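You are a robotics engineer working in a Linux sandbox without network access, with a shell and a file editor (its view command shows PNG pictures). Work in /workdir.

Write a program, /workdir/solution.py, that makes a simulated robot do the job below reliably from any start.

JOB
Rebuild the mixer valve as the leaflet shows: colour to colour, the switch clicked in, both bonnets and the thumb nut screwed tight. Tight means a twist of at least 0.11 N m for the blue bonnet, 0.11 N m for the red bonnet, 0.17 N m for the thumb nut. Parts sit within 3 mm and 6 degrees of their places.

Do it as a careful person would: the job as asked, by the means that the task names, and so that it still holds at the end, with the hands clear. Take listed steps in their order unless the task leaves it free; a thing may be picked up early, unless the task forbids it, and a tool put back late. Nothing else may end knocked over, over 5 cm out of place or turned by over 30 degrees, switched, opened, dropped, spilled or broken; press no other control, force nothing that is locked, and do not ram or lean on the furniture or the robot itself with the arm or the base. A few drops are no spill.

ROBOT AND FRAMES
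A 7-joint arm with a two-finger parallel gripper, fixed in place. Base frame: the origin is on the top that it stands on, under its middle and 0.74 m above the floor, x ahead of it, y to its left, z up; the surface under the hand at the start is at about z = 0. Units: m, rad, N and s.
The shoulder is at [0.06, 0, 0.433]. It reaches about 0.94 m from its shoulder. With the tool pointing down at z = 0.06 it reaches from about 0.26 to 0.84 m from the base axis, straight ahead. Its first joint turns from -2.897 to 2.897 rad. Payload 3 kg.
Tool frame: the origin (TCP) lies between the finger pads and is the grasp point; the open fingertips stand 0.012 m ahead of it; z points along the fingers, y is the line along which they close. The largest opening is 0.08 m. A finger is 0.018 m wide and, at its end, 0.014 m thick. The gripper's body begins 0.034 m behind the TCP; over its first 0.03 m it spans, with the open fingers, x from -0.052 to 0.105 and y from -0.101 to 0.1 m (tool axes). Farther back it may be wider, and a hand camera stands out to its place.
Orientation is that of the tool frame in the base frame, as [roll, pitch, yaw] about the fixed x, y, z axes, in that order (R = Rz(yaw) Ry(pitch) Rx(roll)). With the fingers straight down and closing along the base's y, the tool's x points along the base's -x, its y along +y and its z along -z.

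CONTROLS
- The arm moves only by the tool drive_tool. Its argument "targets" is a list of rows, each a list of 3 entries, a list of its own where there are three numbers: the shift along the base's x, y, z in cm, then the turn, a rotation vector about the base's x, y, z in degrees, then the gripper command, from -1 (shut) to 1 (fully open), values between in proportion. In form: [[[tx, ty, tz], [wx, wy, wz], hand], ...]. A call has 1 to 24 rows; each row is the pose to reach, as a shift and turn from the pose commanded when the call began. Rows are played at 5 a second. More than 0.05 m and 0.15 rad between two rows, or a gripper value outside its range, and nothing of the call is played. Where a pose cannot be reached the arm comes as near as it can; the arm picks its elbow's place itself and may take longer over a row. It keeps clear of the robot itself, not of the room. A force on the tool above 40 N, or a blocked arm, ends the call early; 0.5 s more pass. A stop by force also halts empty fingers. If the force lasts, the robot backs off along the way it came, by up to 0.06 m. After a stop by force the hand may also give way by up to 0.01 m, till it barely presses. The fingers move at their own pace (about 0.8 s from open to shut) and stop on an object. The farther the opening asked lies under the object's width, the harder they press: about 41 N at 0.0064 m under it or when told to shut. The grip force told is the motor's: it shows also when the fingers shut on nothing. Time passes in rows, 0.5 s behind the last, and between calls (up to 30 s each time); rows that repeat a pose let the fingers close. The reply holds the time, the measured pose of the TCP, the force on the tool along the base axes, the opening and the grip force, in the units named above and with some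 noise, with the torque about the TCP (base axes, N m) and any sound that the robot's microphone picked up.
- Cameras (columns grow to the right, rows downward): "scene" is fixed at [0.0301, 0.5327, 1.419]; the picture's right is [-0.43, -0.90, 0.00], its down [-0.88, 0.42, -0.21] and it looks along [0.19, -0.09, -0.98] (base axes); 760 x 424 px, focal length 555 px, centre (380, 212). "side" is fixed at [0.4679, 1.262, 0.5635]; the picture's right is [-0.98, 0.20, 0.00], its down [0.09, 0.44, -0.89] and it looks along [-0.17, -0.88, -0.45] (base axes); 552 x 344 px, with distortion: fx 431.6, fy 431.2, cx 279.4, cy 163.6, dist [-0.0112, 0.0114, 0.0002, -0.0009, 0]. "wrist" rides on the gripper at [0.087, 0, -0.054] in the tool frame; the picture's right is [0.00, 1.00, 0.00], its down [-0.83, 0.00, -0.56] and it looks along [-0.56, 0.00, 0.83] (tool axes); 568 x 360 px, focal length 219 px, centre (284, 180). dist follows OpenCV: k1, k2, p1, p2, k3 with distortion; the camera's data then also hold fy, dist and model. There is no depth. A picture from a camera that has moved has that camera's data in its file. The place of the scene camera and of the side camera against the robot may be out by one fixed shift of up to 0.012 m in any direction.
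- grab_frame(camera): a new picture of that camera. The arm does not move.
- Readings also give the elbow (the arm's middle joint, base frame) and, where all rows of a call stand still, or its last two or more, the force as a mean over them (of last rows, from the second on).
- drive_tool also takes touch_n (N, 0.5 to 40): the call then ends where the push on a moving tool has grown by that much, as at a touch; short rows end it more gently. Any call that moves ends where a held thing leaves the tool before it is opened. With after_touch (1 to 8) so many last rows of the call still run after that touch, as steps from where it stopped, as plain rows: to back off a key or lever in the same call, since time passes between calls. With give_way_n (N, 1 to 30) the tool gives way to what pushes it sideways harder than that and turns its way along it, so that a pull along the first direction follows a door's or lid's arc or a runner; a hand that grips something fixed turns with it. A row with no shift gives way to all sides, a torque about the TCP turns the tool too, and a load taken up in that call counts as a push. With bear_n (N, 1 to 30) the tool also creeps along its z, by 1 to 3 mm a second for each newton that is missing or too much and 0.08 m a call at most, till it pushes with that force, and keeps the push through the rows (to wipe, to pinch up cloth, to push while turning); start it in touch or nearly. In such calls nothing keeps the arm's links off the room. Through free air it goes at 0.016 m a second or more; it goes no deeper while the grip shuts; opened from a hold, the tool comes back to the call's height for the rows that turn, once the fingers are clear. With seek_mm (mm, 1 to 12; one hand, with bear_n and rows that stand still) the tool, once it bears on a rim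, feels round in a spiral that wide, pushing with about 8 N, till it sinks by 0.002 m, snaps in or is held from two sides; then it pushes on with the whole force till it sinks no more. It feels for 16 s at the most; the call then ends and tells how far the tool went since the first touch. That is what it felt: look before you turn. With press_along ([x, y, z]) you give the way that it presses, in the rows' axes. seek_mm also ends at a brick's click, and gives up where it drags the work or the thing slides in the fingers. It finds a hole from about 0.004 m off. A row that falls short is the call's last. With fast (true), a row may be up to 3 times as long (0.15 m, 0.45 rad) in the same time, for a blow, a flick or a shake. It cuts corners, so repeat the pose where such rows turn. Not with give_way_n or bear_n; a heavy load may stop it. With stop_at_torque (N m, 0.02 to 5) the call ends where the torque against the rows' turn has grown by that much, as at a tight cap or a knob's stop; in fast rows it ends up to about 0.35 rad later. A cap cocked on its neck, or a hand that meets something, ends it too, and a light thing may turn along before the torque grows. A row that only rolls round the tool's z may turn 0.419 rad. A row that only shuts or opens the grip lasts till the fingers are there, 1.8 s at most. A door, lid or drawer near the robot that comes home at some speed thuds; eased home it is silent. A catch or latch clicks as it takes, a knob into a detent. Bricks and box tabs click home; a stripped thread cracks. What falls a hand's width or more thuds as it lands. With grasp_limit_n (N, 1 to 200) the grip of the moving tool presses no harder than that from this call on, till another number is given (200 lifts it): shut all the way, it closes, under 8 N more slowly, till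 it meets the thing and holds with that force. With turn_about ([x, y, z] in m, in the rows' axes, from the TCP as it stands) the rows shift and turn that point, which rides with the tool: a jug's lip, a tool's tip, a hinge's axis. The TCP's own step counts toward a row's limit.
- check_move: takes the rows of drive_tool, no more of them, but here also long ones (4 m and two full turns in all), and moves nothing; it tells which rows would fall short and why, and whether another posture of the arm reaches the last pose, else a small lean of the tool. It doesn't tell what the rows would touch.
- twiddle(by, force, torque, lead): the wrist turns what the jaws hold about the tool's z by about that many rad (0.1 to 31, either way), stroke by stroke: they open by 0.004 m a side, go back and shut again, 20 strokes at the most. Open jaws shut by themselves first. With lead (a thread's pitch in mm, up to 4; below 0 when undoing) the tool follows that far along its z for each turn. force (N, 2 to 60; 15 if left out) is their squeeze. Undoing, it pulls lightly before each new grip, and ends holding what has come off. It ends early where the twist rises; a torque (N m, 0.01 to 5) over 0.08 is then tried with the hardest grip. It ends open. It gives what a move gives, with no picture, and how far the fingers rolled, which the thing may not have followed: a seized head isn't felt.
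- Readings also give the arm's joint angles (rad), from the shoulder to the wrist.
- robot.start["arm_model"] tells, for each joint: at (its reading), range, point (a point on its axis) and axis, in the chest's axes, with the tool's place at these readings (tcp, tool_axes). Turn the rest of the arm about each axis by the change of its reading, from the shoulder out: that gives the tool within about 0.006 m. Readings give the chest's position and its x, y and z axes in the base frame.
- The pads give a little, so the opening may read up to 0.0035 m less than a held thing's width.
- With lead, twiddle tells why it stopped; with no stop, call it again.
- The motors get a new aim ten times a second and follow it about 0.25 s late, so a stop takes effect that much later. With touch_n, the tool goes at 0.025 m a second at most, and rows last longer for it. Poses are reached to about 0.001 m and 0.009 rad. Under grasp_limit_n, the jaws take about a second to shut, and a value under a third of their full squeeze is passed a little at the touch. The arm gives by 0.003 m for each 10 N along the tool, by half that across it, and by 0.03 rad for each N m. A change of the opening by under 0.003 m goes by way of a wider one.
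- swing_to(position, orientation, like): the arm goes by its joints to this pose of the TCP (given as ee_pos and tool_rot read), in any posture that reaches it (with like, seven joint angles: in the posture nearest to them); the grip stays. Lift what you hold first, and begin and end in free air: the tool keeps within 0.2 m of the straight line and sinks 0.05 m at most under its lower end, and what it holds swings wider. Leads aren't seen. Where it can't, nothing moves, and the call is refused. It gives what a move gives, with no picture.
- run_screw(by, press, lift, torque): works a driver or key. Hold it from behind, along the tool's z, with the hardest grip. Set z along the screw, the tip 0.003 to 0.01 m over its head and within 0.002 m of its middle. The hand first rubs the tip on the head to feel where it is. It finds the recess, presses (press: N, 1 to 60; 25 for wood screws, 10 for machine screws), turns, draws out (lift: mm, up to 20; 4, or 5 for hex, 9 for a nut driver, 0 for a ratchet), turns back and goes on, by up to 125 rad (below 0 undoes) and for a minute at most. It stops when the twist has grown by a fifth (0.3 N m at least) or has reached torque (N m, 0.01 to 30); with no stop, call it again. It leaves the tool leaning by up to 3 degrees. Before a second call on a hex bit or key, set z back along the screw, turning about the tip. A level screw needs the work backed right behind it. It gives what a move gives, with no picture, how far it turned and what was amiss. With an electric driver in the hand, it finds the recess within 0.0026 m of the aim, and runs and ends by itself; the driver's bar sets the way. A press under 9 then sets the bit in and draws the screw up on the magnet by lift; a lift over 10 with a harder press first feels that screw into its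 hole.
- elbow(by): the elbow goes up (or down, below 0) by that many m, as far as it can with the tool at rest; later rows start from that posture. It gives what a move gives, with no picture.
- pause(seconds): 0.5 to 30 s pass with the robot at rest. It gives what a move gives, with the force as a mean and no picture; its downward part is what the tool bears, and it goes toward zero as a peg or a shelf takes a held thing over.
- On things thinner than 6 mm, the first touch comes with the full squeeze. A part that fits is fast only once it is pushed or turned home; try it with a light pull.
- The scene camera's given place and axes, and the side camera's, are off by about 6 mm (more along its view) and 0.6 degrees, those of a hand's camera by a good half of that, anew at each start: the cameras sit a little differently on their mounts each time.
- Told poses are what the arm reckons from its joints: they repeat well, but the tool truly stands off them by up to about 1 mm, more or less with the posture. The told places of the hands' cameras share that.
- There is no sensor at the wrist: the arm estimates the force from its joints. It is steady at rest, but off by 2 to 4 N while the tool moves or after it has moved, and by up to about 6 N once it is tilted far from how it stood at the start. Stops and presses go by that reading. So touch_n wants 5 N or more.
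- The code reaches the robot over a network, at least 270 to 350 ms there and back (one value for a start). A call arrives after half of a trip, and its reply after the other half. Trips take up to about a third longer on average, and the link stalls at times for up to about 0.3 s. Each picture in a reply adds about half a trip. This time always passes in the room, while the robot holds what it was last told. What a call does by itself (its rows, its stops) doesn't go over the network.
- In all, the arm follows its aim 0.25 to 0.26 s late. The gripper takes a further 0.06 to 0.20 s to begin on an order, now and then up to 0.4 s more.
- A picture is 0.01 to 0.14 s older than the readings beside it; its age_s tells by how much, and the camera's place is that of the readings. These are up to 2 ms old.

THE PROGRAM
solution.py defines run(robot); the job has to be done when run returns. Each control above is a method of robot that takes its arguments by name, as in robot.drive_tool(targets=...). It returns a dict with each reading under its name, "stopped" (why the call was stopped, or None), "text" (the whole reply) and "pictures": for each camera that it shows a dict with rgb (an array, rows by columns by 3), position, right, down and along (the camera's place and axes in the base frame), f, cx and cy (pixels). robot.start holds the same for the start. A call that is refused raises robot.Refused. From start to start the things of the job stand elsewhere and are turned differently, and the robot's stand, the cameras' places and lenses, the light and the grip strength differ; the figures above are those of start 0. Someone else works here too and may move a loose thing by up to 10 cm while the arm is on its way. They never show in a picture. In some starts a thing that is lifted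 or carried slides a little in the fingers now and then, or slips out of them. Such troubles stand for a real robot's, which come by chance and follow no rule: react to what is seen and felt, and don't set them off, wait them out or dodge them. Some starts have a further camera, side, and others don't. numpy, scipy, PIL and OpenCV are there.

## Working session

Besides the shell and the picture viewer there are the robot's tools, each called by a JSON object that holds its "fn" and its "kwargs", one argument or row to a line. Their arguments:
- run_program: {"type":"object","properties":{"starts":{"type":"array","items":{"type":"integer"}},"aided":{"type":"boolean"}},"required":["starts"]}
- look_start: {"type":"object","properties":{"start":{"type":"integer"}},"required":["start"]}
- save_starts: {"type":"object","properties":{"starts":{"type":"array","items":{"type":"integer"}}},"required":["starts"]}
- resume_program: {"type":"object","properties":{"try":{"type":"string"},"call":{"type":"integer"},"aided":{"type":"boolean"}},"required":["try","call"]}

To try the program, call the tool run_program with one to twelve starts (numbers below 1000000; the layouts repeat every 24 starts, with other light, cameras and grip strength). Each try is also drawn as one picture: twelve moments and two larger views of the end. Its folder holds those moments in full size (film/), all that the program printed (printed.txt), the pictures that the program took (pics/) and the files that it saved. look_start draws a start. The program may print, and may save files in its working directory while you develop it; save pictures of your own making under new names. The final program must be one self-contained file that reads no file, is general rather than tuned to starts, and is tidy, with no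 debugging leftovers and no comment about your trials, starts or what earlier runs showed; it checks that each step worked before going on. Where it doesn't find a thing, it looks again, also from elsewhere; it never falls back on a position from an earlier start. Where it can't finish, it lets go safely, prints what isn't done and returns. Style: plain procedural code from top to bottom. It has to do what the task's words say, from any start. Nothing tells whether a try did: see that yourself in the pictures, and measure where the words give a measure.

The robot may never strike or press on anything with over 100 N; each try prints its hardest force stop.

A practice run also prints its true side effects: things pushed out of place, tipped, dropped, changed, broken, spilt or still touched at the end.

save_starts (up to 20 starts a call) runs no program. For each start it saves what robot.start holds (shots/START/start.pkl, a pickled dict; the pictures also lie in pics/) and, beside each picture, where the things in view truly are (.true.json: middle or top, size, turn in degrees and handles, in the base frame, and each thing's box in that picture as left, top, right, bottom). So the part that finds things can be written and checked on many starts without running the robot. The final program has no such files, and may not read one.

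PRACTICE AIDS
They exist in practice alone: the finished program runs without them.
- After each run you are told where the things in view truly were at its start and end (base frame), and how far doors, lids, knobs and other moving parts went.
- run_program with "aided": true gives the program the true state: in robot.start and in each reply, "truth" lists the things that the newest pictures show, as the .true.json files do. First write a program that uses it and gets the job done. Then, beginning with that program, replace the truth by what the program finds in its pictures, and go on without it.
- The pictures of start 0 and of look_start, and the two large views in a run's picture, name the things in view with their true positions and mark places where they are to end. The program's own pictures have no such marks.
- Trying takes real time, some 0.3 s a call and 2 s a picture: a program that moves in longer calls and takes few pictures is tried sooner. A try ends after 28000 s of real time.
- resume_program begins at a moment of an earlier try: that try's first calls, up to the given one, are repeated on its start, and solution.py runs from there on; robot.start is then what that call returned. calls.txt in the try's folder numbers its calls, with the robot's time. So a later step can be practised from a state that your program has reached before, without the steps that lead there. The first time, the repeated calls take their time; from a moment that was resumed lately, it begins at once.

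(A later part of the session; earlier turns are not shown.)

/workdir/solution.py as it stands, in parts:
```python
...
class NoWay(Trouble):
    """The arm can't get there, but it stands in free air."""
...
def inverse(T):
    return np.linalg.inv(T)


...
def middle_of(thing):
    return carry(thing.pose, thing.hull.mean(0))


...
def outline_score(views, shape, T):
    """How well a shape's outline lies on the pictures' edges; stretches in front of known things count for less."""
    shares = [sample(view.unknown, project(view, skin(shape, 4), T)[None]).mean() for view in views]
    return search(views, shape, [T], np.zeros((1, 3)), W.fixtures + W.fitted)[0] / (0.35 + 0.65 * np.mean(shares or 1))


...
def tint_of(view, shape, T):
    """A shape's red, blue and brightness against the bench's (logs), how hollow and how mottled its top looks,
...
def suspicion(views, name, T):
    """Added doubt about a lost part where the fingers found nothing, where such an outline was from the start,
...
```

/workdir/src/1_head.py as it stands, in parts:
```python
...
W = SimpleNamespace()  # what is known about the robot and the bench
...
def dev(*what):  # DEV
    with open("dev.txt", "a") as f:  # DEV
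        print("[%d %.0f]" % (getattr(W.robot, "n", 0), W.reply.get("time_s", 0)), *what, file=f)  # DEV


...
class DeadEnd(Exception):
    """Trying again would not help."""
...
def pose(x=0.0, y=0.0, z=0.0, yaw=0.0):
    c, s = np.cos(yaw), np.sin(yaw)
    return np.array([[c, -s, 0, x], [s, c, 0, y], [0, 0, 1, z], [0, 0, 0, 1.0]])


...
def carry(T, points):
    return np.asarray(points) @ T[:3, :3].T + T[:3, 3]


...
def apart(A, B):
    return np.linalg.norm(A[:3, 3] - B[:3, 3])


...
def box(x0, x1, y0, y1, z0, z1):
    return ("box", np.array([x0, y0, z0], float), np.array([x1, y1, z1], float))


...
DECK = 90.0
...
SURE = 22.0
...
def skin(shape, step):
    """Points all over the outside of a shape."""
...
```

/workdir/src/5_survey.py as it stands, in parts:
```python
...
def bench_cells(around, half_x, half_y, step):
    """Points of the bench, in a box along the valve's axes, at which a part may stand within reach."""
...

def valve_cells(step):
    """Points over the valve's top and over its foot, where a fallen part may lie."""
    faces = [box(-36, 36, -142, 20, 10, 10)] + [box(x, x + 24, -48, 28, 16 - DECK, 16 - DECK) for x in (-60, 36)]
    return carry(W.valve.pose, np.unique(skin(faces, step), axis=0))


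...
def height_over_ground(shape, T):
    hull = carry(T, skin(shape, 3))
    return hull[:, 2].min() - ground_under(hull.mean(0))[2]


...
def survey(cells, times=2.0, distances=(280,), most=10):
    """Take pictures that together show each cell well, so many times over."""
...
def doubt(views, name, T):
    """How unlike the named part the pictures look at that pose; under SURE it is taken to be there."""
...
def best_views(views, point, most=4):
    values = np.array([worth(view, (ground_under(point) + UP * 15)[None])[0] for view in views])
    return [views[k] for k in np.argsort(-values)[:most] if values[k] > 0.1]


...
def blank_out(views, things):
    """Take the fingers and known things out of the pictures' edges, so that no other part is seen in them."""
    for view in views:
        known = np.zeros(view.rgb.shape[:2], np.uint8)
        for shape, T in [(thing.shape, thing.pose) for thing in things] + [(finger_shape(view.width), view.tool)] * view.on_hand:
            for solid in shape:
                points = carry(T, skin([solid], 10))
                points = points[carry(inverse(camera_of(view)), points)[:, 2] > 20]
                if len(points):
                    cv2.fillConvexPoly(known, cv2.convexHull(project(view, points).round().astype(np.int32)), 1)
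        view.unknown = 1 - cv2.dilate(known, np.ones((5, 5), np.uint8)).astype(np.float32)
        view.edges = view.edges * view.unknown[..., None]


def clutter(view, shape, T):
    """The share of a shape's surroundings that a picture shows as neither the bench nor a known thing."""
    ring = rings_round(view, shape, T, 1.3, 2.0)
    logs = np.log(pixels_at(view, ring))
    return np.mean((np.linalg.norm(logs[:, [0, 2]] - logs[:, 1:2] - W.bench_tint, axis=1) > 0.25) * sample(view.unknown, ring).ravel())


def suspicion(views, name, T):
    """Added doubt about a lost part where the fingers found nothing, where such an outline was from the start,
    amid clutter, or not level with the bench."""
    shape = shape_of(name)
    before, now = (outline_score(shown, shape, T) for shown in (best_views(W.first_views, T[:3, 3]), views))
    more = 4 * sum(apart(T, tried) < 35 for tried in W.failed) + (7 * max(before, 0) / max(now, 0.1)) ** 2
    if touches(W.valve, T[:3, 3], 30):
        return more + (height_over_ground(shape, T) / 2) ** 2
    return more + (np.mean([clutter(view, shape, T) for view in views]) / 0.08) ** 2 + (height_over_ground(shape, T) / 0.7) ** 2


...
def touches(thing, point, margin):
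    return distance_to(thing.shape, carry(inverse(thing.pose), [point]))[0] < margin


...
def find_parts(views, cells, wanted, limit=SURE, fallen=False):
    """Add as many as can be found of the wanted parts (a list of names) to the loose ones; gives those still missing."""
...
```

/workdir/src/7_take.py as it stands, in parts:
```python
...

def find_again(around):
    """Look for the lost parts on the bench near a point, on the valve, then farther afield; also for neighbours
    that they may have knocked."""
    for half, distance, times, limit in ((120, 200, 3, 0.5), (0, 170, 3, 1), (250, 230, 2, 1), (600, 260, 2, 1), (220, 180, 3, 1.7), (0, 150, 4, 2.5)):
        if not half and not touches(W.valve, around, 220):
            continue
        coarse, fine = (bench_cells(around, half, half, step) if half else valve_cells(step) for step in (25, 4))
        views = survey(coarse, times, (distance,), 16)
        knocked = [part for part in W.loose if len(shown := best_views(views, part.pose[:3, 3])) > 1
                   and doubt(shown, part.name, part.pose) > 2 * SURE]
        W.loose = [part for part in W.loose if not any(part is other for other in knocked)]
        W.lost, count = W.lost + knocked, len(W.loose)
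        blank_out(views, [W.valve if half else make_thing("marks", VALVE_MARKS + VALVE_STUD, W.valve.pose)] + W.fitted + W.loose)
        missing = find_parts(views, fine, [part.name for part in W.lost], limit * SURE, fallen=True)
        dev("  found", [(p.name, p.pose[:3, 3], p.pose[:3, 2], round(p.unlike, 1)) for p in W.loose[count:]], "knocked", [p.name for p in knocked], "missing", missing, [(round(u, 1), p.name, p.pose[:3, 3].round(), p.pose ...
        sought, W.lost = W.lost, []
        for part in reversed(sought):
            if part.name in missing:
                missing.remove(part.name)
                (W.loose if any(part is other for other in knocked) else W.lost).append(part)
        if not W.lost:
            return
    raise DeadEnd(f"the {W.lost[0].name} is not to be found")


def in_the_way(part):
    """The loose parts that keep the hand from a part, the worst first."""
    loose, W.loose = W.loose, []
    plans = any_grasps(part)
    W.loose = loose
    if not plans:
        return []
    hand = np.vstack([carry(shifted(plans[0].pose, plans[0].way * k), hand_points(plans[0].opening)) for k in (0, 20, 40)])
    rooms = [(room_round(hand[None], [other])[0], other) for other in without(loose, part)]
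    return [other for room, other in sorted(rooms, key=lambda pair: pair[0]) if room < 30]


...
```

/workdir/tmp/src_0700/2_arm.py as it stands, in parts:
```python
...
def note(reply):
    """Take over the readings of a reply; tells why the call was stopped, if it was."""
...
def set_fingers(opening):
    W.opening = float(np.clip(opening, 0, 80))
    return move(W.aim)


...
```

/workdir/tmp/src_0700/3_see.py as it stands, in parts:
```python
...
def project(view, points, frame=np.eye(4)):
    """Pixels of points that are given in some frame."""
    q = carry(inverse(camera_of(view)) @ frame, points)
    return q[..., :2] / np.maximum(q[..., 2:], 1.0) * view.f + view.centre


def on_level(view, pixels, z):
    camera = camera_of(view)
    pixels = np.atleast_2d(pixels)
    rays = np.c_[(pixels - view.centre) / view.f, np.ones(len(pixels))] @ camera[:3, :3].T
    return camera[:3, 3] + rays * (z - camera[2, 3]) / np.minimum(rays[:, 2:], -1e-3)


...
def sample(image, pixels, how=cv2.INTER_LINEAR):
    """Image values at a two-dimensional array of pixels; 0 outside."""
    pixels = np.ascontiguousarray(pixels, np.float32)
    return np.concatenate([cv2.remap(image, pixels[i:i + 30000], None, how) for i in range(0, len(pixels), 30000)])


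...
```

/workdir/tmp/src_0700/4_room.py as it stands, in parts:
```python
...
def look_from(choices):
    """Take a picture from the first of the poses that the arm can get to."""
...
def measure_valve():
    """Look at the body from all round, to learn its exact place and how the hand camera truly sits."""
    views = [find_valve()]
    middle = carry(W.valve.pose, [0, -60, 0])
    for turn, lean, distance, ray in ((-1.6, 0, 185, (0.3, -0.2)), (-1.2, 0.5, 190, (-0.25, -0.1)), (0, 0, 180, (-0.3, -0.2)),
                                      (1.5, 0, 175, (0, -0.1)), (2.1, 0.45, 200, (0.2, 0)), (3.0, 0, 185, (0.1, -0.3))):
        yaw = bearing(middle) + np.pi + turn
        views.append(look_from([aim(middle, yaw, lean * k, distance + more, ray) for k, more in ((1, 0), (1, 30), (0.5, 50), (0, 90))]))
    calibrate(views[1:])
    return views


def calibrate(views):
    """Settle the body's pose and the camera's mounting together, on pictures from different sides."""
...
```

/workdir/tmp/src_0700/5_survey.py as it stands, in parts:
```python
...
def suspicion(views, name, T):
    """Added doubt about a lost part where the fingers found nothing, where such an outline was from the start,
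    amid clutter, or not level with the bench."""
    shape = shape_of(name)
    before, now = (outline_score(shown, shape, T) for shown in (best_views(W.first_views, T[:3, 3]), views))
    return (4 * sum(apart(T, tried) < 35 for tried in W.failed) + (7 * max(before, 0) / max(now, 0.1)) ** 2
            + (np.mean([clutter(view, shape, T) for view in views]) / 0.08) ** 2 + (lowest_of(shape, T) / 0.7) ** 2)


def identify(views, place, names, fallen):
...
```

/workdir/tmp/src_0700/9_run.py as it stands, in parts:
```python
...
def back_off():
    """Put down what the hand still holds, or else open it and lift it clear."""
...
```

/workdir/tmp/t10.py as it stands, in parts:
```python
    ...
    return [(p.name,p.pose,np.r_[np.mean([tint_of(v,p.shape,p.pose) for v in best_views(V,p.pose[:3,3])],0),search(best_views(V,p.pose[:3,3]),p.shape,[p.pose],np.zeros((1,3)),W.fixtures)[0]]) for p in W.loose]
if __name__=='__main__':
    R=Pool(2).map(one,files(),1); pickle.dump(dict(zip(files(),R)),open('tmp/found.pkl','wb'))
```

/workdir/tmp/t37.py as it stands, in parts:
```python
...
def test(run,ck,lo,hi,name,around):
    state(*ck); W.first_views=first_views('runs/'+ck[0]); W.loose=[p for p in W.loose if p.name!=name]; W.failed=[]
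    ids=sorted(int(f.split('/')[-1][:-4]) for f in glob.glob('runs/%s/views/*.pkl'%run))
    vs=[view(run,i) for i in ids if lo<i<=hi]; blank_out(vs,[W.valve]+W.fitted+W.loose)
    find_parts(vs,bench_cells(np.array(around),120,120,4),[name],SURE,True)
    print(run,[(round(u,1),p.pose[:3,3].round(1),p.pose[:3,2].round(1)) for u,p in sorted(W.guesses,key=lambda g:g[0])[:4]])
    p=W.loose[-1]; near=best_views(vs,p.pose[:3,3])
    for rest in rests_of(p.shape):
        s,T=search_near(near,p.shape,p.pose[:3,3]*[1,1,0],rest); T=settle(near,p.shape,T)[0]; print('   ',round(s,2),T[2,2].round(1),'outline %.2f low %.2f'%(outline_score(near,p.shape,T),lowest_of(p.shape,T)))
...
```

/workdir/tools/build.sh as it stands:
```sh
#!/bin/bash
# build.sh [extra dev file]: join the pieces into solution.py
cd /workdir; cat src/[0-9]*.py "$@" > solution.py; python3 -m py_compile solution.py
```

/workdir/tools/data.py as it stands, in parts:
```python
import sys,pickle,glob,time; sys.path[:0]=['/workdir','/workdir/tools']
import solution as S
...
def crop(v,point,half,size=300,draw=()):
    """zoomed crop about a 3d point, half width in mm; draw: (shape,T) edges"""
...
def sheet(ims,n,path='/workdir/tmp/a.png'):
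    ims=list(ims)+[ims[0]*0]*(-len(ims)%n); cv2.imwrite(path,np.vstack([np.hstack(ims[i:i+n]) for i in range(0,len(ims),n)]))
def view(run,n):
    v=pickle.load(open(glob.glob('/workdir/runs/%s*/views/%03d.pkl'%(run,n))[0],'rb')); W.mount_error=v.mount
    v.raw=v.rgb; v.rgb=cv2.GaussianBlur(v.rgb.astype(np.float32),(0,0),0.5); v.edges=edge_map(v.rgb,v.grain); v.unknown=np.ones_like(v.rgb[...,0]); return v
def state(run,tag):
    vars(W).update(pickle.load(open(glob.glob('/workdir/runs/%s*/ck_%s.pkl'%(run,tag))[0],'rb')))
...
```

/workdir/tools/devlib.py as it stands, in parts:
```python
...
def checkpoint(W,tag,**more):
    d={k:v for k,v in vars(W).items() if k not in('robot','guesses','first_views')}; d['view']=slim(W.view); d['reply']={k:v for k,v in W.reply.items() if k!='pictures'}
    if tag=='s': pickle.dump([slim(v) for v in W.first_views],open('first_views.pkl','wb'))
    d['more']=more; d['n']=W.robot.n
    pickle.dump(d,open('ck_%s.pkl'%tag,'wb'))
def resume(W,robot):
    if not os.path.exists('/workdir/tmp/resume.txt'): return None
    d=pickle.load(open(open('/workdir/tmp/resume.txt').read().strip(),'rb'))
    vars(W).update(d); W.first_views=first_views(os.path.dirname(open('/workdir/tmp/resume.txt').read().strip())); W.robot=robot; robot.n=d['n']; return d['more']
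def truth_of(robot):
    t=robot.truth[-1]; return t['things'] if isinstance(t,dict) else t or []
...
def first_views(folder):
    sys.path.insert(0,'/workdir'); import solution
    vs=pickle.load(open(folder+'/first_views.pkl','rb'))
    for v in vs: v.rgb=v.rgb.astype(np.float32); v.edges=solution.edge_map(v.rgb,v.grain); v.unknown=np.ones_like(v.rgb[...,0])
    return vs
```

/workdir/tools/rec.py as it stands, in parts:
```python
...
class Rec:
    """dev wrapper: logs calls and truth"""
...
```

```bash
cd /workdir; for s in 84 85 86 87 88; do echo "=== $s"; grep -nE "DROP|slip at|found|restage|TROUBLE|shut|STEP|DEAD" runs/035_start$s/dev.txt | awk '/DROP|slip at/{p=1; n=12} p&&n-->0' | cut -c1-215 | tail -40; done; grep -h DROP runs/035_start8[23]/dev.txt
```

```text
=== 84
179:[264 614] DROP core [-16.45   3.62  64.8 ]
180:[264 614] TROUBLE dropped
181:[288 648]   found [('core', array([570.54, -36.28,   5.69]), array([-0.02,  1.  ,  0.  ]), 3.5)] knocked [] missing [] [(3.5, 'core', array([571., -36.,   6.]), array([-0.02,  1.  ,  0.  ])), (3.8, 'core', array
182:[288 648] restage core [(2.8, -2.1, array([ 0.04,  0.8 , -0.06,  1.81, -0.05,  1.06, -0.01]), array([-0.51, -0.08, -0.86]), array([-0.02,  1.  ,  0.  ]))]
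185:[295 678]   shut 29.3 25.9 [1.1 1.6 2. ]
190:[313 714]   found [('core', array([649.51,  61.95,   5.3 ]), array([0.02, 1.  , 0.  ]), 4.5)] knocked [] missing [] [(4.5, 'core', array([650.,  62.,   5.]), array([0.02, 1.  , 0.  ])), (4.6, 'core', array([650.
191:[313 714] restage core [(5.1, 5.0, array([ 0.45,  1.01, -0.05,  1.55, -0.81,  1.19, -0.59]), array([-0.02, -0.77, -0.64]), array([-0.,  0.,  1.]))]
194:[320 727]   shut 11.1 25.7 [ 1.5 -1.5 -1. ]
199:[337 758]   found [('core', array([650.57,  75.41,  -0.88]), array([0., 0., 1.]), 3.7)] knocked [] missing [] [(3.7, 'core', array([651.,  75.,  -1.]), array([0., 0., 1.])), (72.9, 'core', array([499., 119.,   6
202:[344 771]   shut 10.9 26.5 [ 3.8  0.1 -0.4]
215:[354 805] == STEP 10 core
216:[354 805] restage core [(12.0, 8.9, array([ 0.1 ,  0.43, -0.06,  2.72,  0.15,  0.61, -0.04]), array([-0.57,  0.04, -0.82]), array([0., 0., 1.]))]
245:[395 880] DROP tube [ 5.48 -0.95 64.96]
246:[395 880] TROUBLE dropped
247:[417 912]   found [] knocked [] missing ['tube'] [(46.9, 'tube', array([508.,  80.,   8.]), array([0.23, 0.97, 0.  ])), (69.4, 'tube', array([504., 105.,   8.]), array([-1.  ,  0.02,  0.  ])), (91.2, 'tube', arr
248:[431 941]   found [] knocked [] missing ['tube'] [(32.1, 'tube', array([528.,  12.,  14.]), array([ 1.  , -0.01,  0.  ])), (48.5, 'tube', array([468., -17.,  98.]), array([ 0.02, -1.  ,  0.  ])), (52.7, 'tube', 
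249:[446 974]   found [] knocked [] missing ['tube'] [(80.1, 'tube', array([ 334., -177.,   38.]), array([ 0.,  0., -1.])), (80.5, 'tube', array([495., -99.,   8.]), array([0.04, 1.  , 0.  ])), (95.8, 'tube', array(
250:[474 1032]   found [] knocked [] missing ['tube'] [(45.4, 'tube', array([479., -59.,  38.]), array([ 0.,  0., -1.])), (58.7, 'tube', array([465., -59.,  38.]), array([ 0., -0., -1.])), (62.8, 'tube', array([508.
251:[502 1092]   found [] knocked [] missing ['tube'] [(69.0, 'tube', array([514., -59.,   9.]), array([-1.  , -0.01,  0.  ])), (86.5, 'tube', array([483., 100.,   8.]), array([1.  , 0.01, 0.  ])), (86.5, 'tube', ar
252:[520 1121]   found [('tube', array([522.75, -47.5 ,  14.31]), array([ 1., -0.,  0.]), 24.6)] knocked [] missing [] [(24.6, 'tube', array([523., -48.,  14.]), array([ 1., -0.,  0.])), (24.6, 'tube', array([520., 
253:[520 1121] restage tube [(4.1, -0.9, array([-0.3 ,  0.75,  0.01,  1.95,  0.56,  0.98,  0.6 ]), array([-0.26,  0.55, -0.8 ]), array([ 1., -0.,  0.]))]
256:[526 1164] TROUBLE the tube is not free for the fingers
257:[544 1191]   found [] knocked [] missing ['tube'] [(62.7, 'tube', array([480., -60.,   8.]), array([1., 0., 0.])), (89.4, 'tube', array([525., -60.,  38.]), array([ 0.,  0., -1.])), (110.8, 'tube', array([500., 
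258:[558 1219]   found [] knocked [] missing ['tube'] [(51.3, 'tube', array([473.,   8.,  14.]), array([-1.  , -0.01,  0.  ])), (51.4, 'tube', array([520.,  84.,  98.]), array([0., 1., 0.])), (62.6, 'tube', array([4
=== 85
84:[156 307] DROP piston [-16.54 -77.01  44.62]
85:[156 307] TROUBLE dropped
86:[176 340]   found [] knocked [] missing ['piston'] [(69.3, 'piston', array([440., -48.,   6.]), array([ 0.03, -1.  ,  0.  ])), (82.0, 'piston', array([434., -47.,   6.]), array([ 0.16, -0.99,  0.  ])), (84.7, 'pi
87:[191 368]   found [] knocked [] missing ['piston'] [(24.0, 'piston', array([515.,  48.,  89.]), array([0., 0., 1.])), (37.3, 'piston', array([479., 111.,  96.]), array([-1.  ,  0.06,  0.  ])), (43.2, 'piston', ar
88:[206 399]   found [] knocked [] missing ['piston'] [(75.2, 'piston', array([526., 105.,   6.]), array([-1.  , -0.02,  0.  ])), (77.0, 'piston', array([499., 105.,   6.]), array([-1.  ,  0.04,  0.  ])), (78.0, 'pi
89:[234 451]   found [] knocked [] missing ['piston'] [(42.2, 'piston', array([494., -67.,   6.]), array([0., 1., 0.])), (56.9, 'piston', array([ 784., -203.,    6.]), array([-0.96,  0.28,  0.  ])), (66.1, 'piston',
90:[259 503]   found [('piston', array([495.25, -56.41,   6.36]), array([-1.  ,  0.02,  0.  ]), 20.7)] knocked [] missing [] [(20.7, 'piston', array([495., -56.,   6.]), array([-1.  ,  0.02,  0.  ])), (21.7, 'piston
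91:[259 503] TROUBLE the piston can't be reached
92:[262 539] TROUBLE the piston can't be reached
93:[265 574] TROUBLE the piston can't be reached
94:[268 609] TROUBLE the piston can't be reached
95:[271 644] TROUBLE the piston can't be reached
=== 86
38:[101 209]   found [('switch', array([475.84,  67.2 ,   0.06]), array([0., 0., 1.]), 0.9)] knocked [] missing [] [(0.9, 'switch', array([476.,  67.,   0.]), array([0., 0., 1.])), (1.5, 'switch', array([476.,  67.,
39:[101 209] restage switch [(7.1, 5.5, array([ 0.26,  0.55, -0.08,  2.72, -0.01, -0.32,  0.14]), array([ 0.19,  0.  , -0.98]), array([0., 0., 1.]))]
42:[109 237]   shut 11.2 31.9 [-0.3  1.1  0.2]
49:[122 260]   shut 11.0 31.7 [ 1.5 -0.1  3.2]
62:[134 281] == STEP 1 sleeve
65:[142 293]   shut 18.0 32.0 [0.  0.4 1.4]
77:[151 308] == STEP 2 sleeve
80:[158 319]   shut 18.2 31.8 [0.8 0.1 0.4]
92:[167 335] == STEP 3 piston
95:[174 348]   shut 10.5 32.0 [-1.8  1.  -0.4]
99:[178 356] DROP piston [ 31.2  -73.98  46.  ]
100:[178 356] TROUBLE dropped
101:[201 393]   found [] knocked [] missing ['piston'] [(66.4, 'piston', array([527., 110.,   6.]), array([1.  , 0.01, 0.  ])), (72.0, 'piston', array([522., 115.,   6.]), array([-0.03, -1.  ,  0.  ])), (76.1, 'pist
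102:[216 420]   found [('piston', array([519.57,  47.27,  89.38]), array([0., 0., 1.]), 4.1)] knocked [] missing [] [(4.1, 'piston', array([520.,  47.,  89.]), array([0., 0., 1.])), (32.8, 'piston', array([497.,  14
105:[223 440]   shut 11.0 32.4 [ 1.6 -0.5  1.5]
116:[232 456] == STEP 4 piston
117:[232 456] restage piston [(5.5, 5.2, array([-0.53,  0.34,  0.56,  2.51, -0.48,  0.38,  1.26]), array([ 0.01,  0.  , -1.  ]), array([0., 0., 1.]))]
120:[239 472]   shut 11.0 31.5 [-0.3  0.3  1.4]
127:[253 497]   shut 10.7 31.5 [0.6 1.1 0.7]
131:[257 504] DROP piston [ -17.  -100.1   46. ]
132:[257 504] TROUBLE dropped
133:[274 532]   found [] knocked [] missing ['piston'] [(81.8, 'piston', array([549., 110.,   6.]), array([1., 0., 0.])), (91.7, 'piston', array([547., 110.,   6.]), array([-1.  , -0.02,  0.  ]))]
134:[290 564]   found [] knocked [] missing ['piston'] [(29.0, 'piston', array([578.,  99.,  96.]), array([ 0.02,  1.  , -0.07])), (41.1, 'piston', array([522.,  99.,  97.]), array([0.01, 1.  , 0.  ])), (43.4, 'pist
135:[305 592]   found [] knocked [] missing ['piston'] [(74.6, 'piston', array([538.,  97.,   6.]), array([0.02, 1.  , 0.  ])), (76.0, 'piston', array([548., 115.,   6.]), array([-0.04, -1.  ,  0.  ])), (100.5, 'pis
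136:[332 646]   found [] knocked [] missing ['piston'] [(65.8, 'piston', array([518., -69.,   6.]), array([-0.12, -0.99,  0.  ])), (88.5, 'piston', array([191., 271.,   6.]), array([-0.1, -1. ,  0. ])), (88.7, 'pist
137:[358 698]   found [] knocked [] missing ['piston'] [(56.0, 'piston', array([596., -77.,   6.]), array([-0.08, -1.  ,  0.  ])), (75.8, 'piston', array([541., -65.,   6.]), array([-0.02, -1.  ,  0.  ])), (87.0, 'p
138:[377 731]   found [('piston', array([574.38,  98.88,  97.01]), array([0.02, 1.  , 0.  ]), 31.9)] knocked [] missing [] [(31.9, 'piston', array([574.,  99.,  97.]), array([0.02, 1.  , 0.  ])), (33.8, 'piston', ar
139:[377 731] restage piston [(4.2, 0.6, array([ 0.4 ,  0.74,  0.03,  1.7 , -0.48,  1.33, -0.46]), array([-0.29, -0.6 , -0.75]), array([-0.02, -1.  ,  0.  ]))]
142:[385 764]   shut 2.0 32.6 [10.4  2.7  1.7]
143:[386 766] TROUBLE the piston was not between the fingers
144:[406 798]   found [] knocked [] missing ['piston'] [(97.0, 'piston', array([548.,  97.,   6.]), array([-0.06,  1.  ,  0.  ]))]
156:[520 1054]   slip at [-150.73  -88.3   -35.2 ] after 7.2 s
157:[520 1054] TROUBLE the piston slipped out of the fingers
158:[533 1074]   found [] knocked [] missing ['piston'] []
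159:[548 1103]   found [] knocked [] missing ['piston'] [(36.6, 'piston', array([529., 103.,  97.]), array([-1.  , -0.01,  0.  ])), (38.9, 'piston', array([587.,  -5.,  99.]), array([ 1.  , -0.01,  0.09])), (44.1, '
160:[563 1136]   found [('piston', array([554.4 , -46.98,   6.04]), array([ 0.14, -0.99,  0.  ]), 8.5)] knocked [] missing [] [(8.5, 'piston', array([554., -47.,   6.]), array([ 0.14, -0.99,  0.  ])), (81.0, 'piston
161:[563 1136] TROUBLE the piston can't be reached
162:[566 1172] TROUBLE the piston can't be reached
163:[569 1207] TROUBLE the piston can't be reached
164:[569 1207] DEAD END one step went wrong again and again
=== 87
183:[294 631] restage blue bonnet [(11.4, 8.8, array([-0.71,  0.65,  0.03,  2.11,  0.55,  0.82, -2.73]), array([ 0.  ,  0.51, -0.86]), array([-0., -1., -0.]))]
186:[301 650]   shut 32.0 21.0 [ 0.5 -0.6  1.4]
192:[320 686]   found [('blue bonnet', array([ 424.52, -296.36,   16.59]), array([-0.7 ,  0.71, -0.08]), 1.9)] knocked [] missing [] [(1.9, 'blue bonnet', array([ 425., -296.,   17.]), array([-0.7 ,  0.71, -0.08])),
193:[320 686] restage blue bonnet [(11.4, 1.0, array([-1.82,  0.86,  0.85,  2.51, -2.55,  0.64,  2.02]), array([ 0.36, -0.37, -0.86]), array([-0.06,  0.06,  1.  ]))]
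196:[328 708]   shut 26.200000000000003 21.6 [0.5 0.7 0.5]
201:[346 743]   found [('blue bonnet', array([ 414.84, -282.55,    0.46]), array([0., 0., 1.]), 0.5)] knocked [] missing [] [(0.5, 'blue bonnet', array([ 415., -283.,    0.]), array([0., 0., 1.])), (11.2, 'blue bonn
204:[353 758]   shut 26.5 21.2 [ 0.  -0.7  2.2]
227:[387 891] == STEP 9 core
230:[395 902]   shut 11.2 21.5 [ 0.5 -0.9  0.7]
234:[399 910] DROP core [19.5 -0.  24. ]
235:[399 910] TROUBLE dropped
236:[419 942]   found [] knocked [] missing ['core'] [(24.8, 'core', array([549., -39.,  30.]), array([ 0.,  0., -1.])), (58.3, 'core', array([552., -26.,   6.]), array([1.  , 0.05, 0.  ])), (62.6, 'core', array([54
237:[430 959]   found [('core', array([ 565.86, -101.61,  118.5 ]), array([-0.01,  0.01, -1.  ]), 4.1)] knocked [] missing [] [(4.1, 'core', array([ 566., -102.,  119.]), array([-0.01,  0.01, -1.  ])), (15.6, 'core'
240:[437 980]   shut 10.9 21.1 [ 0.  -0.4  1.5]
254:[447 998] == STEP 10 core
255:[447 998] restage core [(4.1, 4.7, array([-0.01,  0.39, -0.18,  2.32,  0.25,  0.47, -2.06]), array([-0.  ,  0.04, -1.  ]), array([-0.01,  0.01, -1.  ]))]
257:[450 1009] TROUBLE the core is no longer where it was
258:[471 1042]   found [] knocked [] missing ['core'] [(41.3, 'core', array([ 561., -209.,    6.]), array([-1.  ,  0.01,  0.  ])), (44.4, 'core', array([546., -38.,  30.]), array([ 0., -0., -1.])), (45.1, 'core', ar
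259:[482 1063]   found [('core', array([ 565.94, -101.59,  118.74]), array([ 0.,  0., -1.]), 8.2)] knocked [] missing [] [(8.2, 'core', array([ 566., -102.,  119.]), array([ 0.,  0., -1.])), (9.3, 'core', array([ 56
260:[482 1063] restage core [(4.6, 5.7, array([-0.33,  0.38,  0.12,  2.33, -0.13,  0.44, -1.71]), array([-0.  , -0.01, -1.  ]), array([ 0.,  0., -1.]))]
263:[490 1090]   shut 11.6 20.9 [ 0.9 -1.1  0.6]
355:[641 1379] DROP red coil [19.5   0.   64.49]
356:[641 1379] TROUBLE dropped
357:[661 1412]   found [] knocked [] missing ['red coil'] [(56.1, 'red coil', array([ 572., -214.,   14.]), array([-0.  ,  1.  , -0.02])), (67.1, 'red coil', array([532., -46.,  14.]), array([-0.64,  0.77,  0.  ])),
358:[672 1433]   found [('red coil', array([ 557.26, -104.64,  107.02]), array([ 1.  ,  0.  , -0.09]), 17.1)] knocked [] missing [] [(17.1, 'red coil', array([ 557., -105.,  107.]), array([ 1.  ,  0.  , -0.09])), (1
359:[672 1433] restage red coil [(3.1, -0.2, array([-0.08,  0.38, -0.08,  2.33, -0.5 ,  0.42, -1.35]), array([ 0.02, -0.24, -0.97]), array([-1.  , -0.  , -0.09]))]
362:[678 1471] TROUBLE the red coil is not free for the fingers
363:[701 1510]   found [] knocked [] missing ['red coil'] [(30.4, 'red coil', array([556., -32.,  15.]), array([ 0.  , -1.  ,  0.06])), (37.0, 'red coil', array([537., -32.,  15.]), array([-0.03, -1.  ,  0.  ])), (4
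364:[711 1527]   found [('red coil', array([ 589.2 , -163.86,  106.29]), array([-1.  ,  0.  ,  0.09]), 15.8)] knocked [] missing [] [(15.8, 'red coil', array([ 589., -164.,  106.]), array([-1.  ,  0.  ,  0.09])), (1
365:[711 1527] restage red coil [(6.4, 3.2, array([-0.62,  0.49,  0.32,  2.12, -0.32,  0.69,  0.38]), array([-0.11, -0.01, -0.99]), array([ 1.  , -0.  ,  0.09]))]
367:[714 1556] TROUBLE the red coil is no longer where it was
368:[738 1594]   found [] knocked [] missing ['red coil'] [(88.4, 'red coil', array([ 524., -216.,   11.]), array([0.03, 0.98, 0.21]))]
369:[748 1613]   found [] knocked [] missing ['red coil'] [(26.8, 'red coil', array([ 557., -186.,  107.]), array([ 1.  , -0.  , -0.09])), (28.7, 'red coil', array([ 589., -178.,  103.]), array([-1.  ,  0.  ,  0.09]
384:[849 1839]   slip at [  24.02 -112.9    16.52] after 4.3 s
385:[849 1839] TROUBLE the red coil slipped out of the fingers
386:[869 1871]   found [] knocked [] missing ['red coil'] [(78.6, 'red coil', array([ 559., -203.,   14.]), array([-1.  ,  0.03,  0.  ])), (85.1, 'red coil', array([ 573., -202.,   14.]), array([-1.  , -0.06,  0.  ]
387:[879 1888]   found [('red coil', array([ 589.15, -164.09,  105.97]), array([-1. ,  0. ,  0.1]), 18.8)] knocked [] missing [] [(18.8, 'red coil', array([ 589., -164.,  106.]), array([-1. ,  0. ,  0.1])), (20.2, '
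388:[879 1888] restage red coil [(4.9, 2.4, array([-0.9 ,  0.52,  0.57,  2.2 , -0.59,  0.55,  0.49]), array([ 0.01, -0.03, -1.  ]), array([ 1. , -0. ,  0.1]))]
390:[883 1920] TROUBLE the red coil is no longer where it was
391:[883 1920] DEAD END one step went wrong again and again
=== 88
198:[304 723] DROP core [19.5   0.   49.85]
199:[304 723] TROUBLE dropped
200:[326 754]   found [] knocked [] missing ['core'] [(65.0, 'core', array([568.,  83.,   3.]), array([ 1.  , -0.06,  0.01])), (91.4, 'core', array([544., 214.,   6.]), array([-0.89,  0.46,  0.  ])), (95.3, 'core', 
201:[340 780]   found [] knocked [] missing ['core'] [(26.3, 'core', array([470., 163.,  11.]), array([-1.  , -0.01,  0.  ])), (26.5, 'core', array([494.,  81.,  95.]), array([-1.  ,  0.03,  0.  ])), (30.3, 'core', 
202:[356 813]   found [] knocked [] missing ['core'] [(43.3, 'core', array([485., 253.,   6.]), array([ 1.  , -0.02,  0.  ])), (71.0, 'core', array([472., 256.,   6.]), array([-0.49, -0.87,  0.  ])), (73.4, 'core', 
203:[378 854]   found [] knocked [] missing ['core'] [(39.6, 'core', array([206., 413.,   6.]), array([ 1.  , -0.02,  0.  ])), (44.5, 'core', array([ 96., 169.,   6.]), array([0.29, 0.96, 0.  ])), (46.5, 'core', arr
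204:[402 906]   found [] knocked [] missing ['core'] [(40.8, 'core', array([576.,  76.,   6.]), array([ 1.  , -0.07,  0.  ])), (46.9, 'core', array([575.,  76.,   6.]), array([ 1.  , -0.06,  0.  ])), (63.6, 'core', 
205:[417 936]   found [('core', array([529.46, 235.59,  95.08]), array([0., 1., 0.]), 6.6)] knocked [] missing [] [(6.6, 'core', array([529., 236.,  95.]), array([0., 1., 0.])), (8.5, 'core', array([537.,  93.,  94.
208:[425 957]   shut 10.9 34.3 [0.  1.4 2. ]
220:[436 975] == STEP 10 core
221:[436 975] restage core [(6.7, 0.0, array([ 0.6 ,  0.85, -0.03,  1.46, -0.14,  1.57, -0.37]), array([-0.48, -0.5 , -0.72]), array([0., 1., 0.]))]
224:[443 1001]   shut 2.4 33.7 [-11.4   6.8   6.4]
252:[645 1453]   slip at [ 139.97 -190.93  -45.04] after 6.7 s
253:[645 1453] TROUBLE the core slipped out of the fingers
254:[658 1473]   found [] knocked [] missing ['core'] [(59.2, 'core', array([481., 267.,  26.]), array([-0.23,  0.1 , -0.97])), (79.6, 'core', array([394., 212.,   6.]), array([-0.96,  0.28,  0.  ])), (81.1, 'core',
255:[672 1501]   found [('core', array([493.77,  81.23,  94.82]), array([-1., -0.,  0.]), 19.3)] knocked [] missing [] [(19.3, 'core', array([494.,  81.,  95.]), array([-1., -0.,  0.])), (24.5, 'core', array([450., 
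256:[672 1501] restage core [(9.2, 8.1, array([ 0.22,  0.23, -0.02,  2.63,  0.05,  0.28,  1.71]), array([-0.  ,  0.01, -1.  ]), array([-1., -0.,  0.]))]
259:[680 1535]   shut 0.0 26.4 [0.4 1.8 2.3]
260:[681 1536] TROUBLE the core was not between the fingers
261:[702 1570]   found [] knocked [] missing ['core'] [(44.6, 'core', array([560., 174.,   6.]), array([-0.03, -1.  ,  0.  ])), (47.5, 'core', array([559., 139.,   6.]), array([0.04, 1.  , 0.  ])), (64.9, 'core', ar
262:[716 1594]   found [] knocked [] missing ['core'] [(24.2, 'core', array([471., 101.,  17.]), array([-0.96,  0.  , -0.29])), (24.3, 'core', array([471., 101.,  18.]), array([-0.94, -0.  , -0.33])), (26.6, 'core',
263:[730 1627]   found [] knocked [] missing ['core'] [(51.3, 'core', array([488., 252.,   6.]), array([ 1.  , -0.01,  0.  ])), (57.8, 'core', array([501., 252.,   6.]), array([-1.  ,  0.02,  0.  ])), (70.2, 'core',
264:[754 1674]   found [] knocked [] missing ['core'] [(46.8, 'core', array([840.,  29.,   6.]), array([-0.41,  0.91,  0.  ])), (52.2, 'core', array([476., 235.,  12.]), array([ 0.18,  0.85, -0.49])), (58.3, 'core',
265:[777 1726]   found [] knocked [] missing ['core'] [(58.0, 'core', array([560., 119.,   4.]), array([-0.04,  1.  , -0.06])), (59.3, 'core', array([505., 257.,  -2.]), array([ 1.  , -0.  ,  0.01])), (63.0, 'core',
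[264 598] DROP blue bonnet [ -65.61 -118.2    34.82]
[493 1093] DROP blue coil [-38.4   -3.62  64.97]
[160 416] DROP sleeve [ -36.14 -105.96   34.38]
[292 653] DROP piston [  24.68 -140.51   34.69]
```

```bash
cd /workdir; cat > tmp/t47.py <<'EOF'
import sys; sys.path.insert(0,'/workdir/tools')
from data import *
run,a,b=sys.argv[1],int(sys.argv[2]),int(sys.argv[3]); state(run,'s')
ids=sorted(int(f.split('/')[-1][:-4]) for f in glob.glob('runs/%s/views/*.pkl'%run)); ids=[i for i in ids if a<=i<=b]
half=float(sys.argv[4]) if len(sys.argv)>4 else 110
ims=[]
for i in ids:
    v=view(run,i); im=crop(v,carry(W.valve.pose,[0,-60,-20]),half,400); cv2.putText(im,str(i),(5,20),0,0.7,(0,255,255),2); ims.append(im)
sheet(ims[:12],4); print(ids)
EOF
python3 tmp/t47.py 035_start81 469 482
```

```text
[470, 472, 474, 476, 479, 482]
```

View /workdir/tmp/a.png

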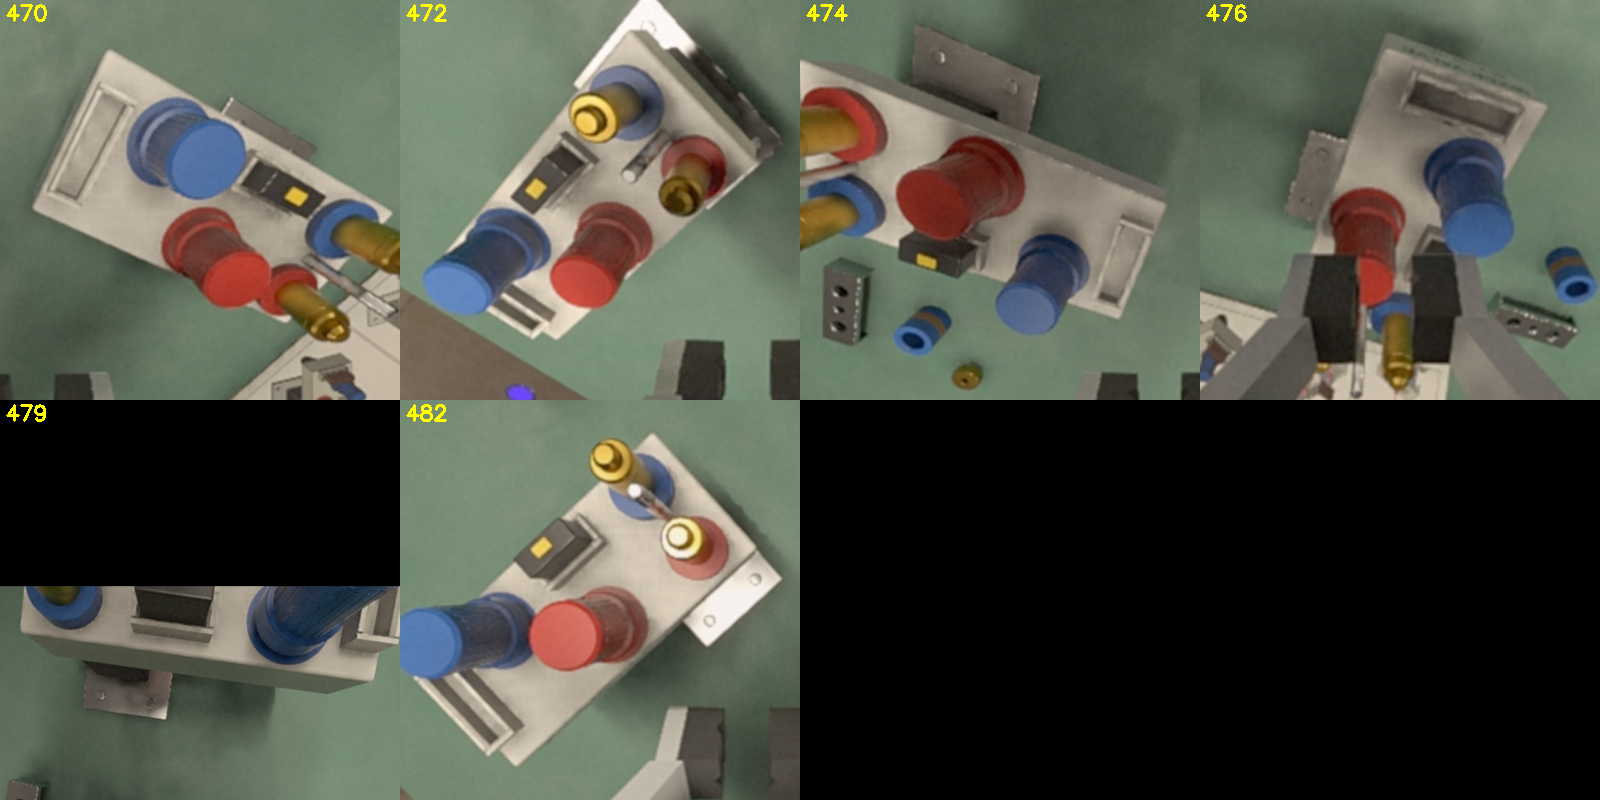

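```bash
cd /workdir
python3 - <<'EOF'
import re
def sub(path,a,b):
    s=open(path).read(); assert s.count(a)==1,(path,a,s.count(a)); open(path,'w').write(s.replace(a,b))
sub('src/5_survey.py','''def valve_cells(step):
    """Points over the valve's top and over its foot, where a fallen part may lie."""
    faces = [box(-36, 36, -142, 20, 10, 10)] + [box(x, x + 24, -48, 28, 16 - DECK, 16 - DECK) for x in (-60, 36)]
    return carry(W.valve.pose, np.unique(skin(faces, step), axis=0))
''','''def valve_cells():
    """Points over the valve's top, over its foot and over the bench round it."""
    faces = [box(-36, 36, -142, 20, 10, 10)] + [box(x, x + 24, -48, 28, 16 - DECK, 16 - DECK) for x in (-60, 36)]
    return np.vstack([carry(W.valve.pose, np.unique(skin(faces, 4), axis=0)), bench_cells(carry(W.valve.pose, [0, -60, 0]), 100, 130, 4)])
''')
sub('src/5_survey.py','''        view.unknown = 1 - cv2.dilate(known, np.ones((5, 5), np.uint8)).astype(np.float32)
        view.edges = view.edges * view.unknown[..., None]
''','''        keep_only(view, 1 - cv2.dilate(known, np.ones((5, 5), np.uint8)))


def keep_only(view, mask):
    view.unknown, view.edges = view.unknown * mask, view.edges * mask[..., None]


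def changes_round_valve():
    """Take the pictures of the valve over again, and keep of each only what has changed since."""
    views, patch = [], np.ones((3, 3), np.uint8)
    set_fingers(80)
    for old in W.valve_views:
        try:
            view = look_from([old.tool])
        except NoWay:
            continue
        pixels = np.dstack(np.indices(view.unknown.shape)[::-1])
        before = sample(old.rgb, project(old, on_level(view, pixels.reshape(-1, 2), DECK / 2)).reshape(pixels.shape))
        before *= np.median(view.rgb) / np.median(before)
        change = np.maximum(view.rgb - cv2.dilate(before, patch), cv2.erode(before, patch) - view.rgb).max(2)
        changed = cv2.blur(change.clip(0) / (before.mean(2) + 10 * view.grain), (3, 3)) > 0.1
        keep_only(view, cv2.dilate(changed.astype(np.uint8), patch, iterations=3))
        views.append(view)
    return views
''')
sub('src/5_survey.py','''    more = 4 * sum(apart(T, tried) < 35 for tried in W.failed) + (7 * max(before, 0) / max(now, 0.1)) ** 2
    if touches(W.valve, T[:3, 3], 30):
        return more + (height_over_ground(shape, T) / 2) ** 2
    return more + (np.mean([clutter(view, shape, T) for view in views]) / 0.08) ** 2 + (height_over_ground(shape, T) / 0.7) ** 2
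''','''    return (4 * sum(apart(T, tried) < 35 for tried in W.failed) + (7 * max(before, 0) / max(now, 0.1)) ** 2
            + (np.mean([clutter(view, shape, T) for view in views]) / 0.08) ** 2
            + (height_over_ground(shape, T) / (2 if touches(W.valve, T[:3, 3], 30) else 0.7)) ** 2)
''')
sub('src/3_see.py','''    calibrate(views[1:])
    return views
''','''    W.valve_views = views[1:]
    calibrate(W.valve_views)
    return views
''') if False else None
EOF
grep -n "calibrate(views\[1:\])" src/*.py
```

```text
src/4_room.py:130:    calibrate(views[1:])
```

```bash
cd /workdir; python3 - <<'EOF'
def sub(path,a,b):
    s=open(path).read(); assert s.count(a)==1,(path,a,s.count(a)); open(path,'w').write(s.replace(a,b))
sub('src/4_room.py','''    calibrate(views[1:])
''','''    W.valve_views = views[1:]
    calibrate(W.valve_views)
''')
s=open('src/7_take.py').read()
a=s.index('def find_again'); b=s.index('def in_the_way')
s=s[:a]+'''def find_again(around):
    """Look for the lost parts on the bench near a point, on the valve, then farther afield; also for neighbours
    that they may have knocked."""
    on_valve = (None, None, None)
    for (half, distance, times), limit in (((120, 200, 3), 0.5), (on_valve, 1), ((250, 230, 2), 1), ((600, 260, 2), 1),
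                                           (on_valve, 2), ((220, 180, 3), 1.7)):
        if half:
            views, cells = survey(bench_cells(around, half, half, 25), times, (distance,), 16), bench_cells(around, half, half, 4)
            knocked = [part for part in W.loose if len(shown := best_views(views, part.pose[:3, 3])) > 1
                       and doubt(shown, part.name, part.pose) > 2 * SURE]
            blank_out(views, [W.valve])
        else:
            views, cells, knocked = changes_round_valve(), valve_cells(), []
        W.loose = [part for part in W.loose if not any(part is other for other in knocked)]
        W.lost += knocked
        count = len(W.loose)  # DEV
        blank_out(views, W.fitted + W.loose)
        missing = find_parts(views, cells, [part.name for part in W.lost], limit * SURE, fallen=True)
        dev("  found", half, [(p.name, p.pose[:3, 3], p.pose[:3, 2], round(p.unlike, 1)) for p in W.loose[count:]], "knocked", [p.name for p in knocked], "missing", missing, [(round(u, 1), p.name, p.pose[:3, 3].round(), p.pose[:3, 2]) for u, p in sorted(W.guesses, key=lambda g: g[0])[:4]])
        sought, W.lost = W.lost, []
        for part in reversed(sought):
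            if part.name in missing:
                missing.remove(part.name)
                (W.loose if any(part is other for other in knocked) else W.lost).append(part)
        if not W.lost:
            return
    raise DeadEnd(f"the {W.lost[0].name} is not to be found")


'''+s[b:]
open('src/7_take.py','w').write(s)
sub('tools/devlib.py',"if k not in('robot','guesses','first_views')","if k not in('robot','guesses','first_views','valve_views')")
sub('tools/devlib.py',"W.robot=robot; robot.n=d['n']","W.valve_views=W.first_views[1:7]; W.robot=robot; robot.n=d['n']")
EOF
cat > dev/f2.py <<'EOF'
def run(robot):
    """after a drop: take the change pictures only"""
    import sys,traceback,os; sys.path.insert(0,'/workdir/tools')
    from devlib import Rec,checkpoint,resume,truth_of,show_truth
    robot=Rec(robot); more=resume(W,robot)
    try:
        note(robot.start); back_off(); views=changes_round_valve(); checkpoint(W,'c',step=more['step']); dev('truth',[(t['name'],np.array(t['centre'])*1000,t['tilt']) for t in truth_of(robot) if W.lost[0].name in t['name']])
    except Exception:
        dev(traceback.format_exc()); print(traceback.format_exc()[-300:])
EOF
tools/build.sh dev/f2.py; ls runs/035_start85/ runs/035_start8[3468]/ck_d*; sed -n 150,158p runs/035_start85/calls.txt | cut -c1-150; echo /workdir/runs/035_start85/ck_d3.pkl > tmp/resume.txt
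```

```text
runs/035_start83/ck_d1.pkl
runs/035_start83/ck_d4.pkl
runs/035_start84/ck_d11.pkl
runs/035_start84/ck_d9.pkl
runs/035_start86/ck_d0.pkl
runs/035_start86/ck_d3.pkl
runs/035_start86/ck_d4.pkl
runs/035_start88/ck_d9.pkl

runs/035_start85/:
calls.txt
ck_0.pkl
ck_1.pkl
ck_2.pkl
ck_3.pkl
ck_d3.pkl
ck_s.pkl
ck_x.pkl
dev.txt
film
film.png
first_views.pkl
pics
printed.txt
solution.py
views
150 296.6 s drive_tool
151 297.0 s grab_frame
152 298.8 s drive_tool
153 299.2 s grab_frame
154 304.1 s drive_tool
155 305.5 s drive_tool
156 306.9 s drive_tool
157 308.8 s drive_tool
158 309.8 s drive_tool
```

{"fn": "resume_program", "kwargs": {
  "try": "runs/035_start85",
  "call": 156,
  "aided": true
}}

```text
start 85: the program ran to its end; ended at 335 s after 16 calls; force stops 0; side effects: none; picture: runs/036_start85/film.png
truly, at the start (base frame, m): ceramic sleeve middle [0.672, 0.055, 0.015], turned -178.0 degrees; white piston middle [0.653, 0.187, 0.009], turned 171.0 degrees; flow spring middle [0.695, 0.094, 0.009], turned 170.0 degrees; steel core middle [0.627, -0.036, 0.015], turned 167.0 degrees; brass tube middle [0.826, 0.028, 0.019], turned 149.0 degrees; blue coil middle [0.574, 0.026, 0.016], turned 147.0 degrees; ceramic sleeve middle [0.483, 0.188, 0.015], turned 163.0 degrees; white piston middle [0.23, 0.06, 0.009], turned 150.0 degrees; flow spring middle [0.239, 0.136, 0.009], turned 170.0 degrees; steel core middle [0.406, 0.07, 0.015], turned -152.0 degrees; brass tube middle [0.311, 0.008, 0.019], turned 165.0 degrees; red coil middle [0.39, 0.0, 0.016], turned -156.0 degrees; steel yoke middle [0.728, -0.009, 0.009], turned -159.0 degrees; cola tile middle [0.215, -0.087, 0.014], turned 145.0 degrees; blue bonnet middle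 [0.579, 0.161, 0.02], turned 172.0 degrees; red bonnet middle [0.339, 0.09, 0.02], turned -163.0 degrees
truly, at the end (base frame, m): ceramic sleeve middle [0.484, 0.03, 0.105], turned -150.0 degrees; white piston middle [0.515, 0.048, 0.099], turned 153.0 degrees; flow spring middle [0.695, 0.094, 0.009], turned 170.0 degrees; steel core middle [0.627, -0.036, 0.015], turned 167.0 degrees; brass tube middle [0.826, 0.028, 0.019], turned 149.0 degrees; blue coil middle [0.636, 0.107, 0.016], turned 147.0 degrees; ceramic sleeve middle [0.518, 0.072, 0.105], turned 130.0 degrees; white piston middle [0.23, 0.06, 0.009], turned 150.0 degrees; flow spring middle [0.239, 0.136, 0.009], turned 170.0 degrees; steel core middle [0.406, 0.07, 0.015], turned -152.0 degrees; brass tube middle [0.311, 0.008, 0.019], turned 165.0 degrees; red coil middle [0.39, 0.0, 0.016], turned -156.0 degrees; steel yoke middle [0.728, -0.009, 0.009], turned -159.0 degrees; cola tile middle [0.215, -0.087, 0.014], turned 145.0 degrees; blue bonnet middle [0.579, 0.161, 0.02], turned 172.0 degrees; red bonnet middle [0.339, 0.09, 0.02], turned -163.0 degrees
```

```bash
cd /workdir; cat runs/036_start85/dev.txt; cat > tmp/t48.py <<'EOF'
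# offline change search: t48.py newrun oldrun [show]
import sys,os; sys.path.insert(0,'/workdir/tools')
from data import *
import solution, devlib
solution.dev=lambda *a:None
def changed_views(new,old):
    state(new,'c'); m=W.mount_error; W.first_views=devlib.first_views('/workdir/runs/'+old); W.valve_views=W.first_views[1:7]
    vs=[view(new,int(f[:-4])) for f in sorted(os.listdir('runs/%s/views'%new))]; W.mount_error=m
    def again(ch):
        for v in vs:
            if apart(v.tool,ch[0])<5: return v
        raise NoWay()
    solution.look_from=again; solution.set_fingers=lambda o:None
    views=changes_round_valve(); blank_out(views,W.fitted+W.loose); return views
if __name__=='__main__':
    views=changed_views(sys.argv[1],sys.argv[2]); ims=[]
    for v in views:
        a=crop(v,carry(W.valve.pose,[0,-60,-20]),120,330); rgb=v.rgb; v.rgb=rgb*(0.25+0.75*v.unknown[...,None]); ims.append(crop(v,carry(W.valve.pose,[0,-60,-20]),120,440)); v.rgb=rgb
    sheet(ims,3)
    t=time.time(); print(find_parts(views,valve_cells(),[p.name for p in W.lost],SURE,True),time.time()-t)
    for u,p in sorted(W.guesses,key=lambda g:g[0])[:5]:
        sh=best_views(views,middle_of(p)); print(round(u,1),p.name,carry(inverse(W.valve.pose),middle_of(p)).round(1),p.pose[:3,2],len(sh),'doubt %.1f susp %.1f outline %.2f'%(doubt(sh,p.name,p.pose),suspicion(sh,p.name,p.pose),outline_score(sh,p.shape,p.pose)),np.mean([tint_of(v,p.shape,p.pose) for v in sh],0))
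    print('true',[(carry(inverse(W.valve.pose),np.array(t['centre'])*1000).round(1),t['tilt']) for t in {tuple(t['centre']):t for v in views for t in v.truth or []}.values() if W.lost[0].name in t['name']])
EOF
python3 tmp/t48.py 036_start85 035_start85
```

```text
[172 334] truth [('white piston', array([515.,  48.,  99.]), 0), ('white piston', array([230.,  60.,   9.]), 0)]
[] 3.5384819507598877
11.5 piston [-53.6 -39.1 -78.2] [-0.01 -1.    0.  ] 3 doubt 1.5 susp 9.9 outline 0.58 [0.27 0.15 0.76 0.   0.   0.05 0.87]
59.9 piston [-14.5 -76.1   8.2] [0. 0. 1.] 4 doubt 4.8 susp 55.0 outline 0.42 [ 0.29  0.12  0.27 -0.1   0.03  0.26  0.74]
61.9 piston [-14.6 -75.7   7.9] [0.   0.05 1.  ] 4 doubt 3.5 susp 58.4 outline 0.44 [ 0.29  0.12  0.25 -0.09  0.03  0.27  0.75]
100.4 piston [ 54.5 -46.8 -75. ] [0. 0. 1.] 3 doubt 87.1 susp 13.2 outline 0.05 [0.29 0.1  0.34 0.04 0.09 0.15 1.44]
100.4 piston [ 34.8 -45.9 -81.1] [0. 0. 1.] 2 doubt 86.0 susp 14.5 outline 0.10 [0.33 0.1  0.05 0.18 0.13 0.41 1.28]
true [(array([-14.9, -76.6,   8.9]), 0), (array([270.1, -88.2, -81.1]), 0)]
```

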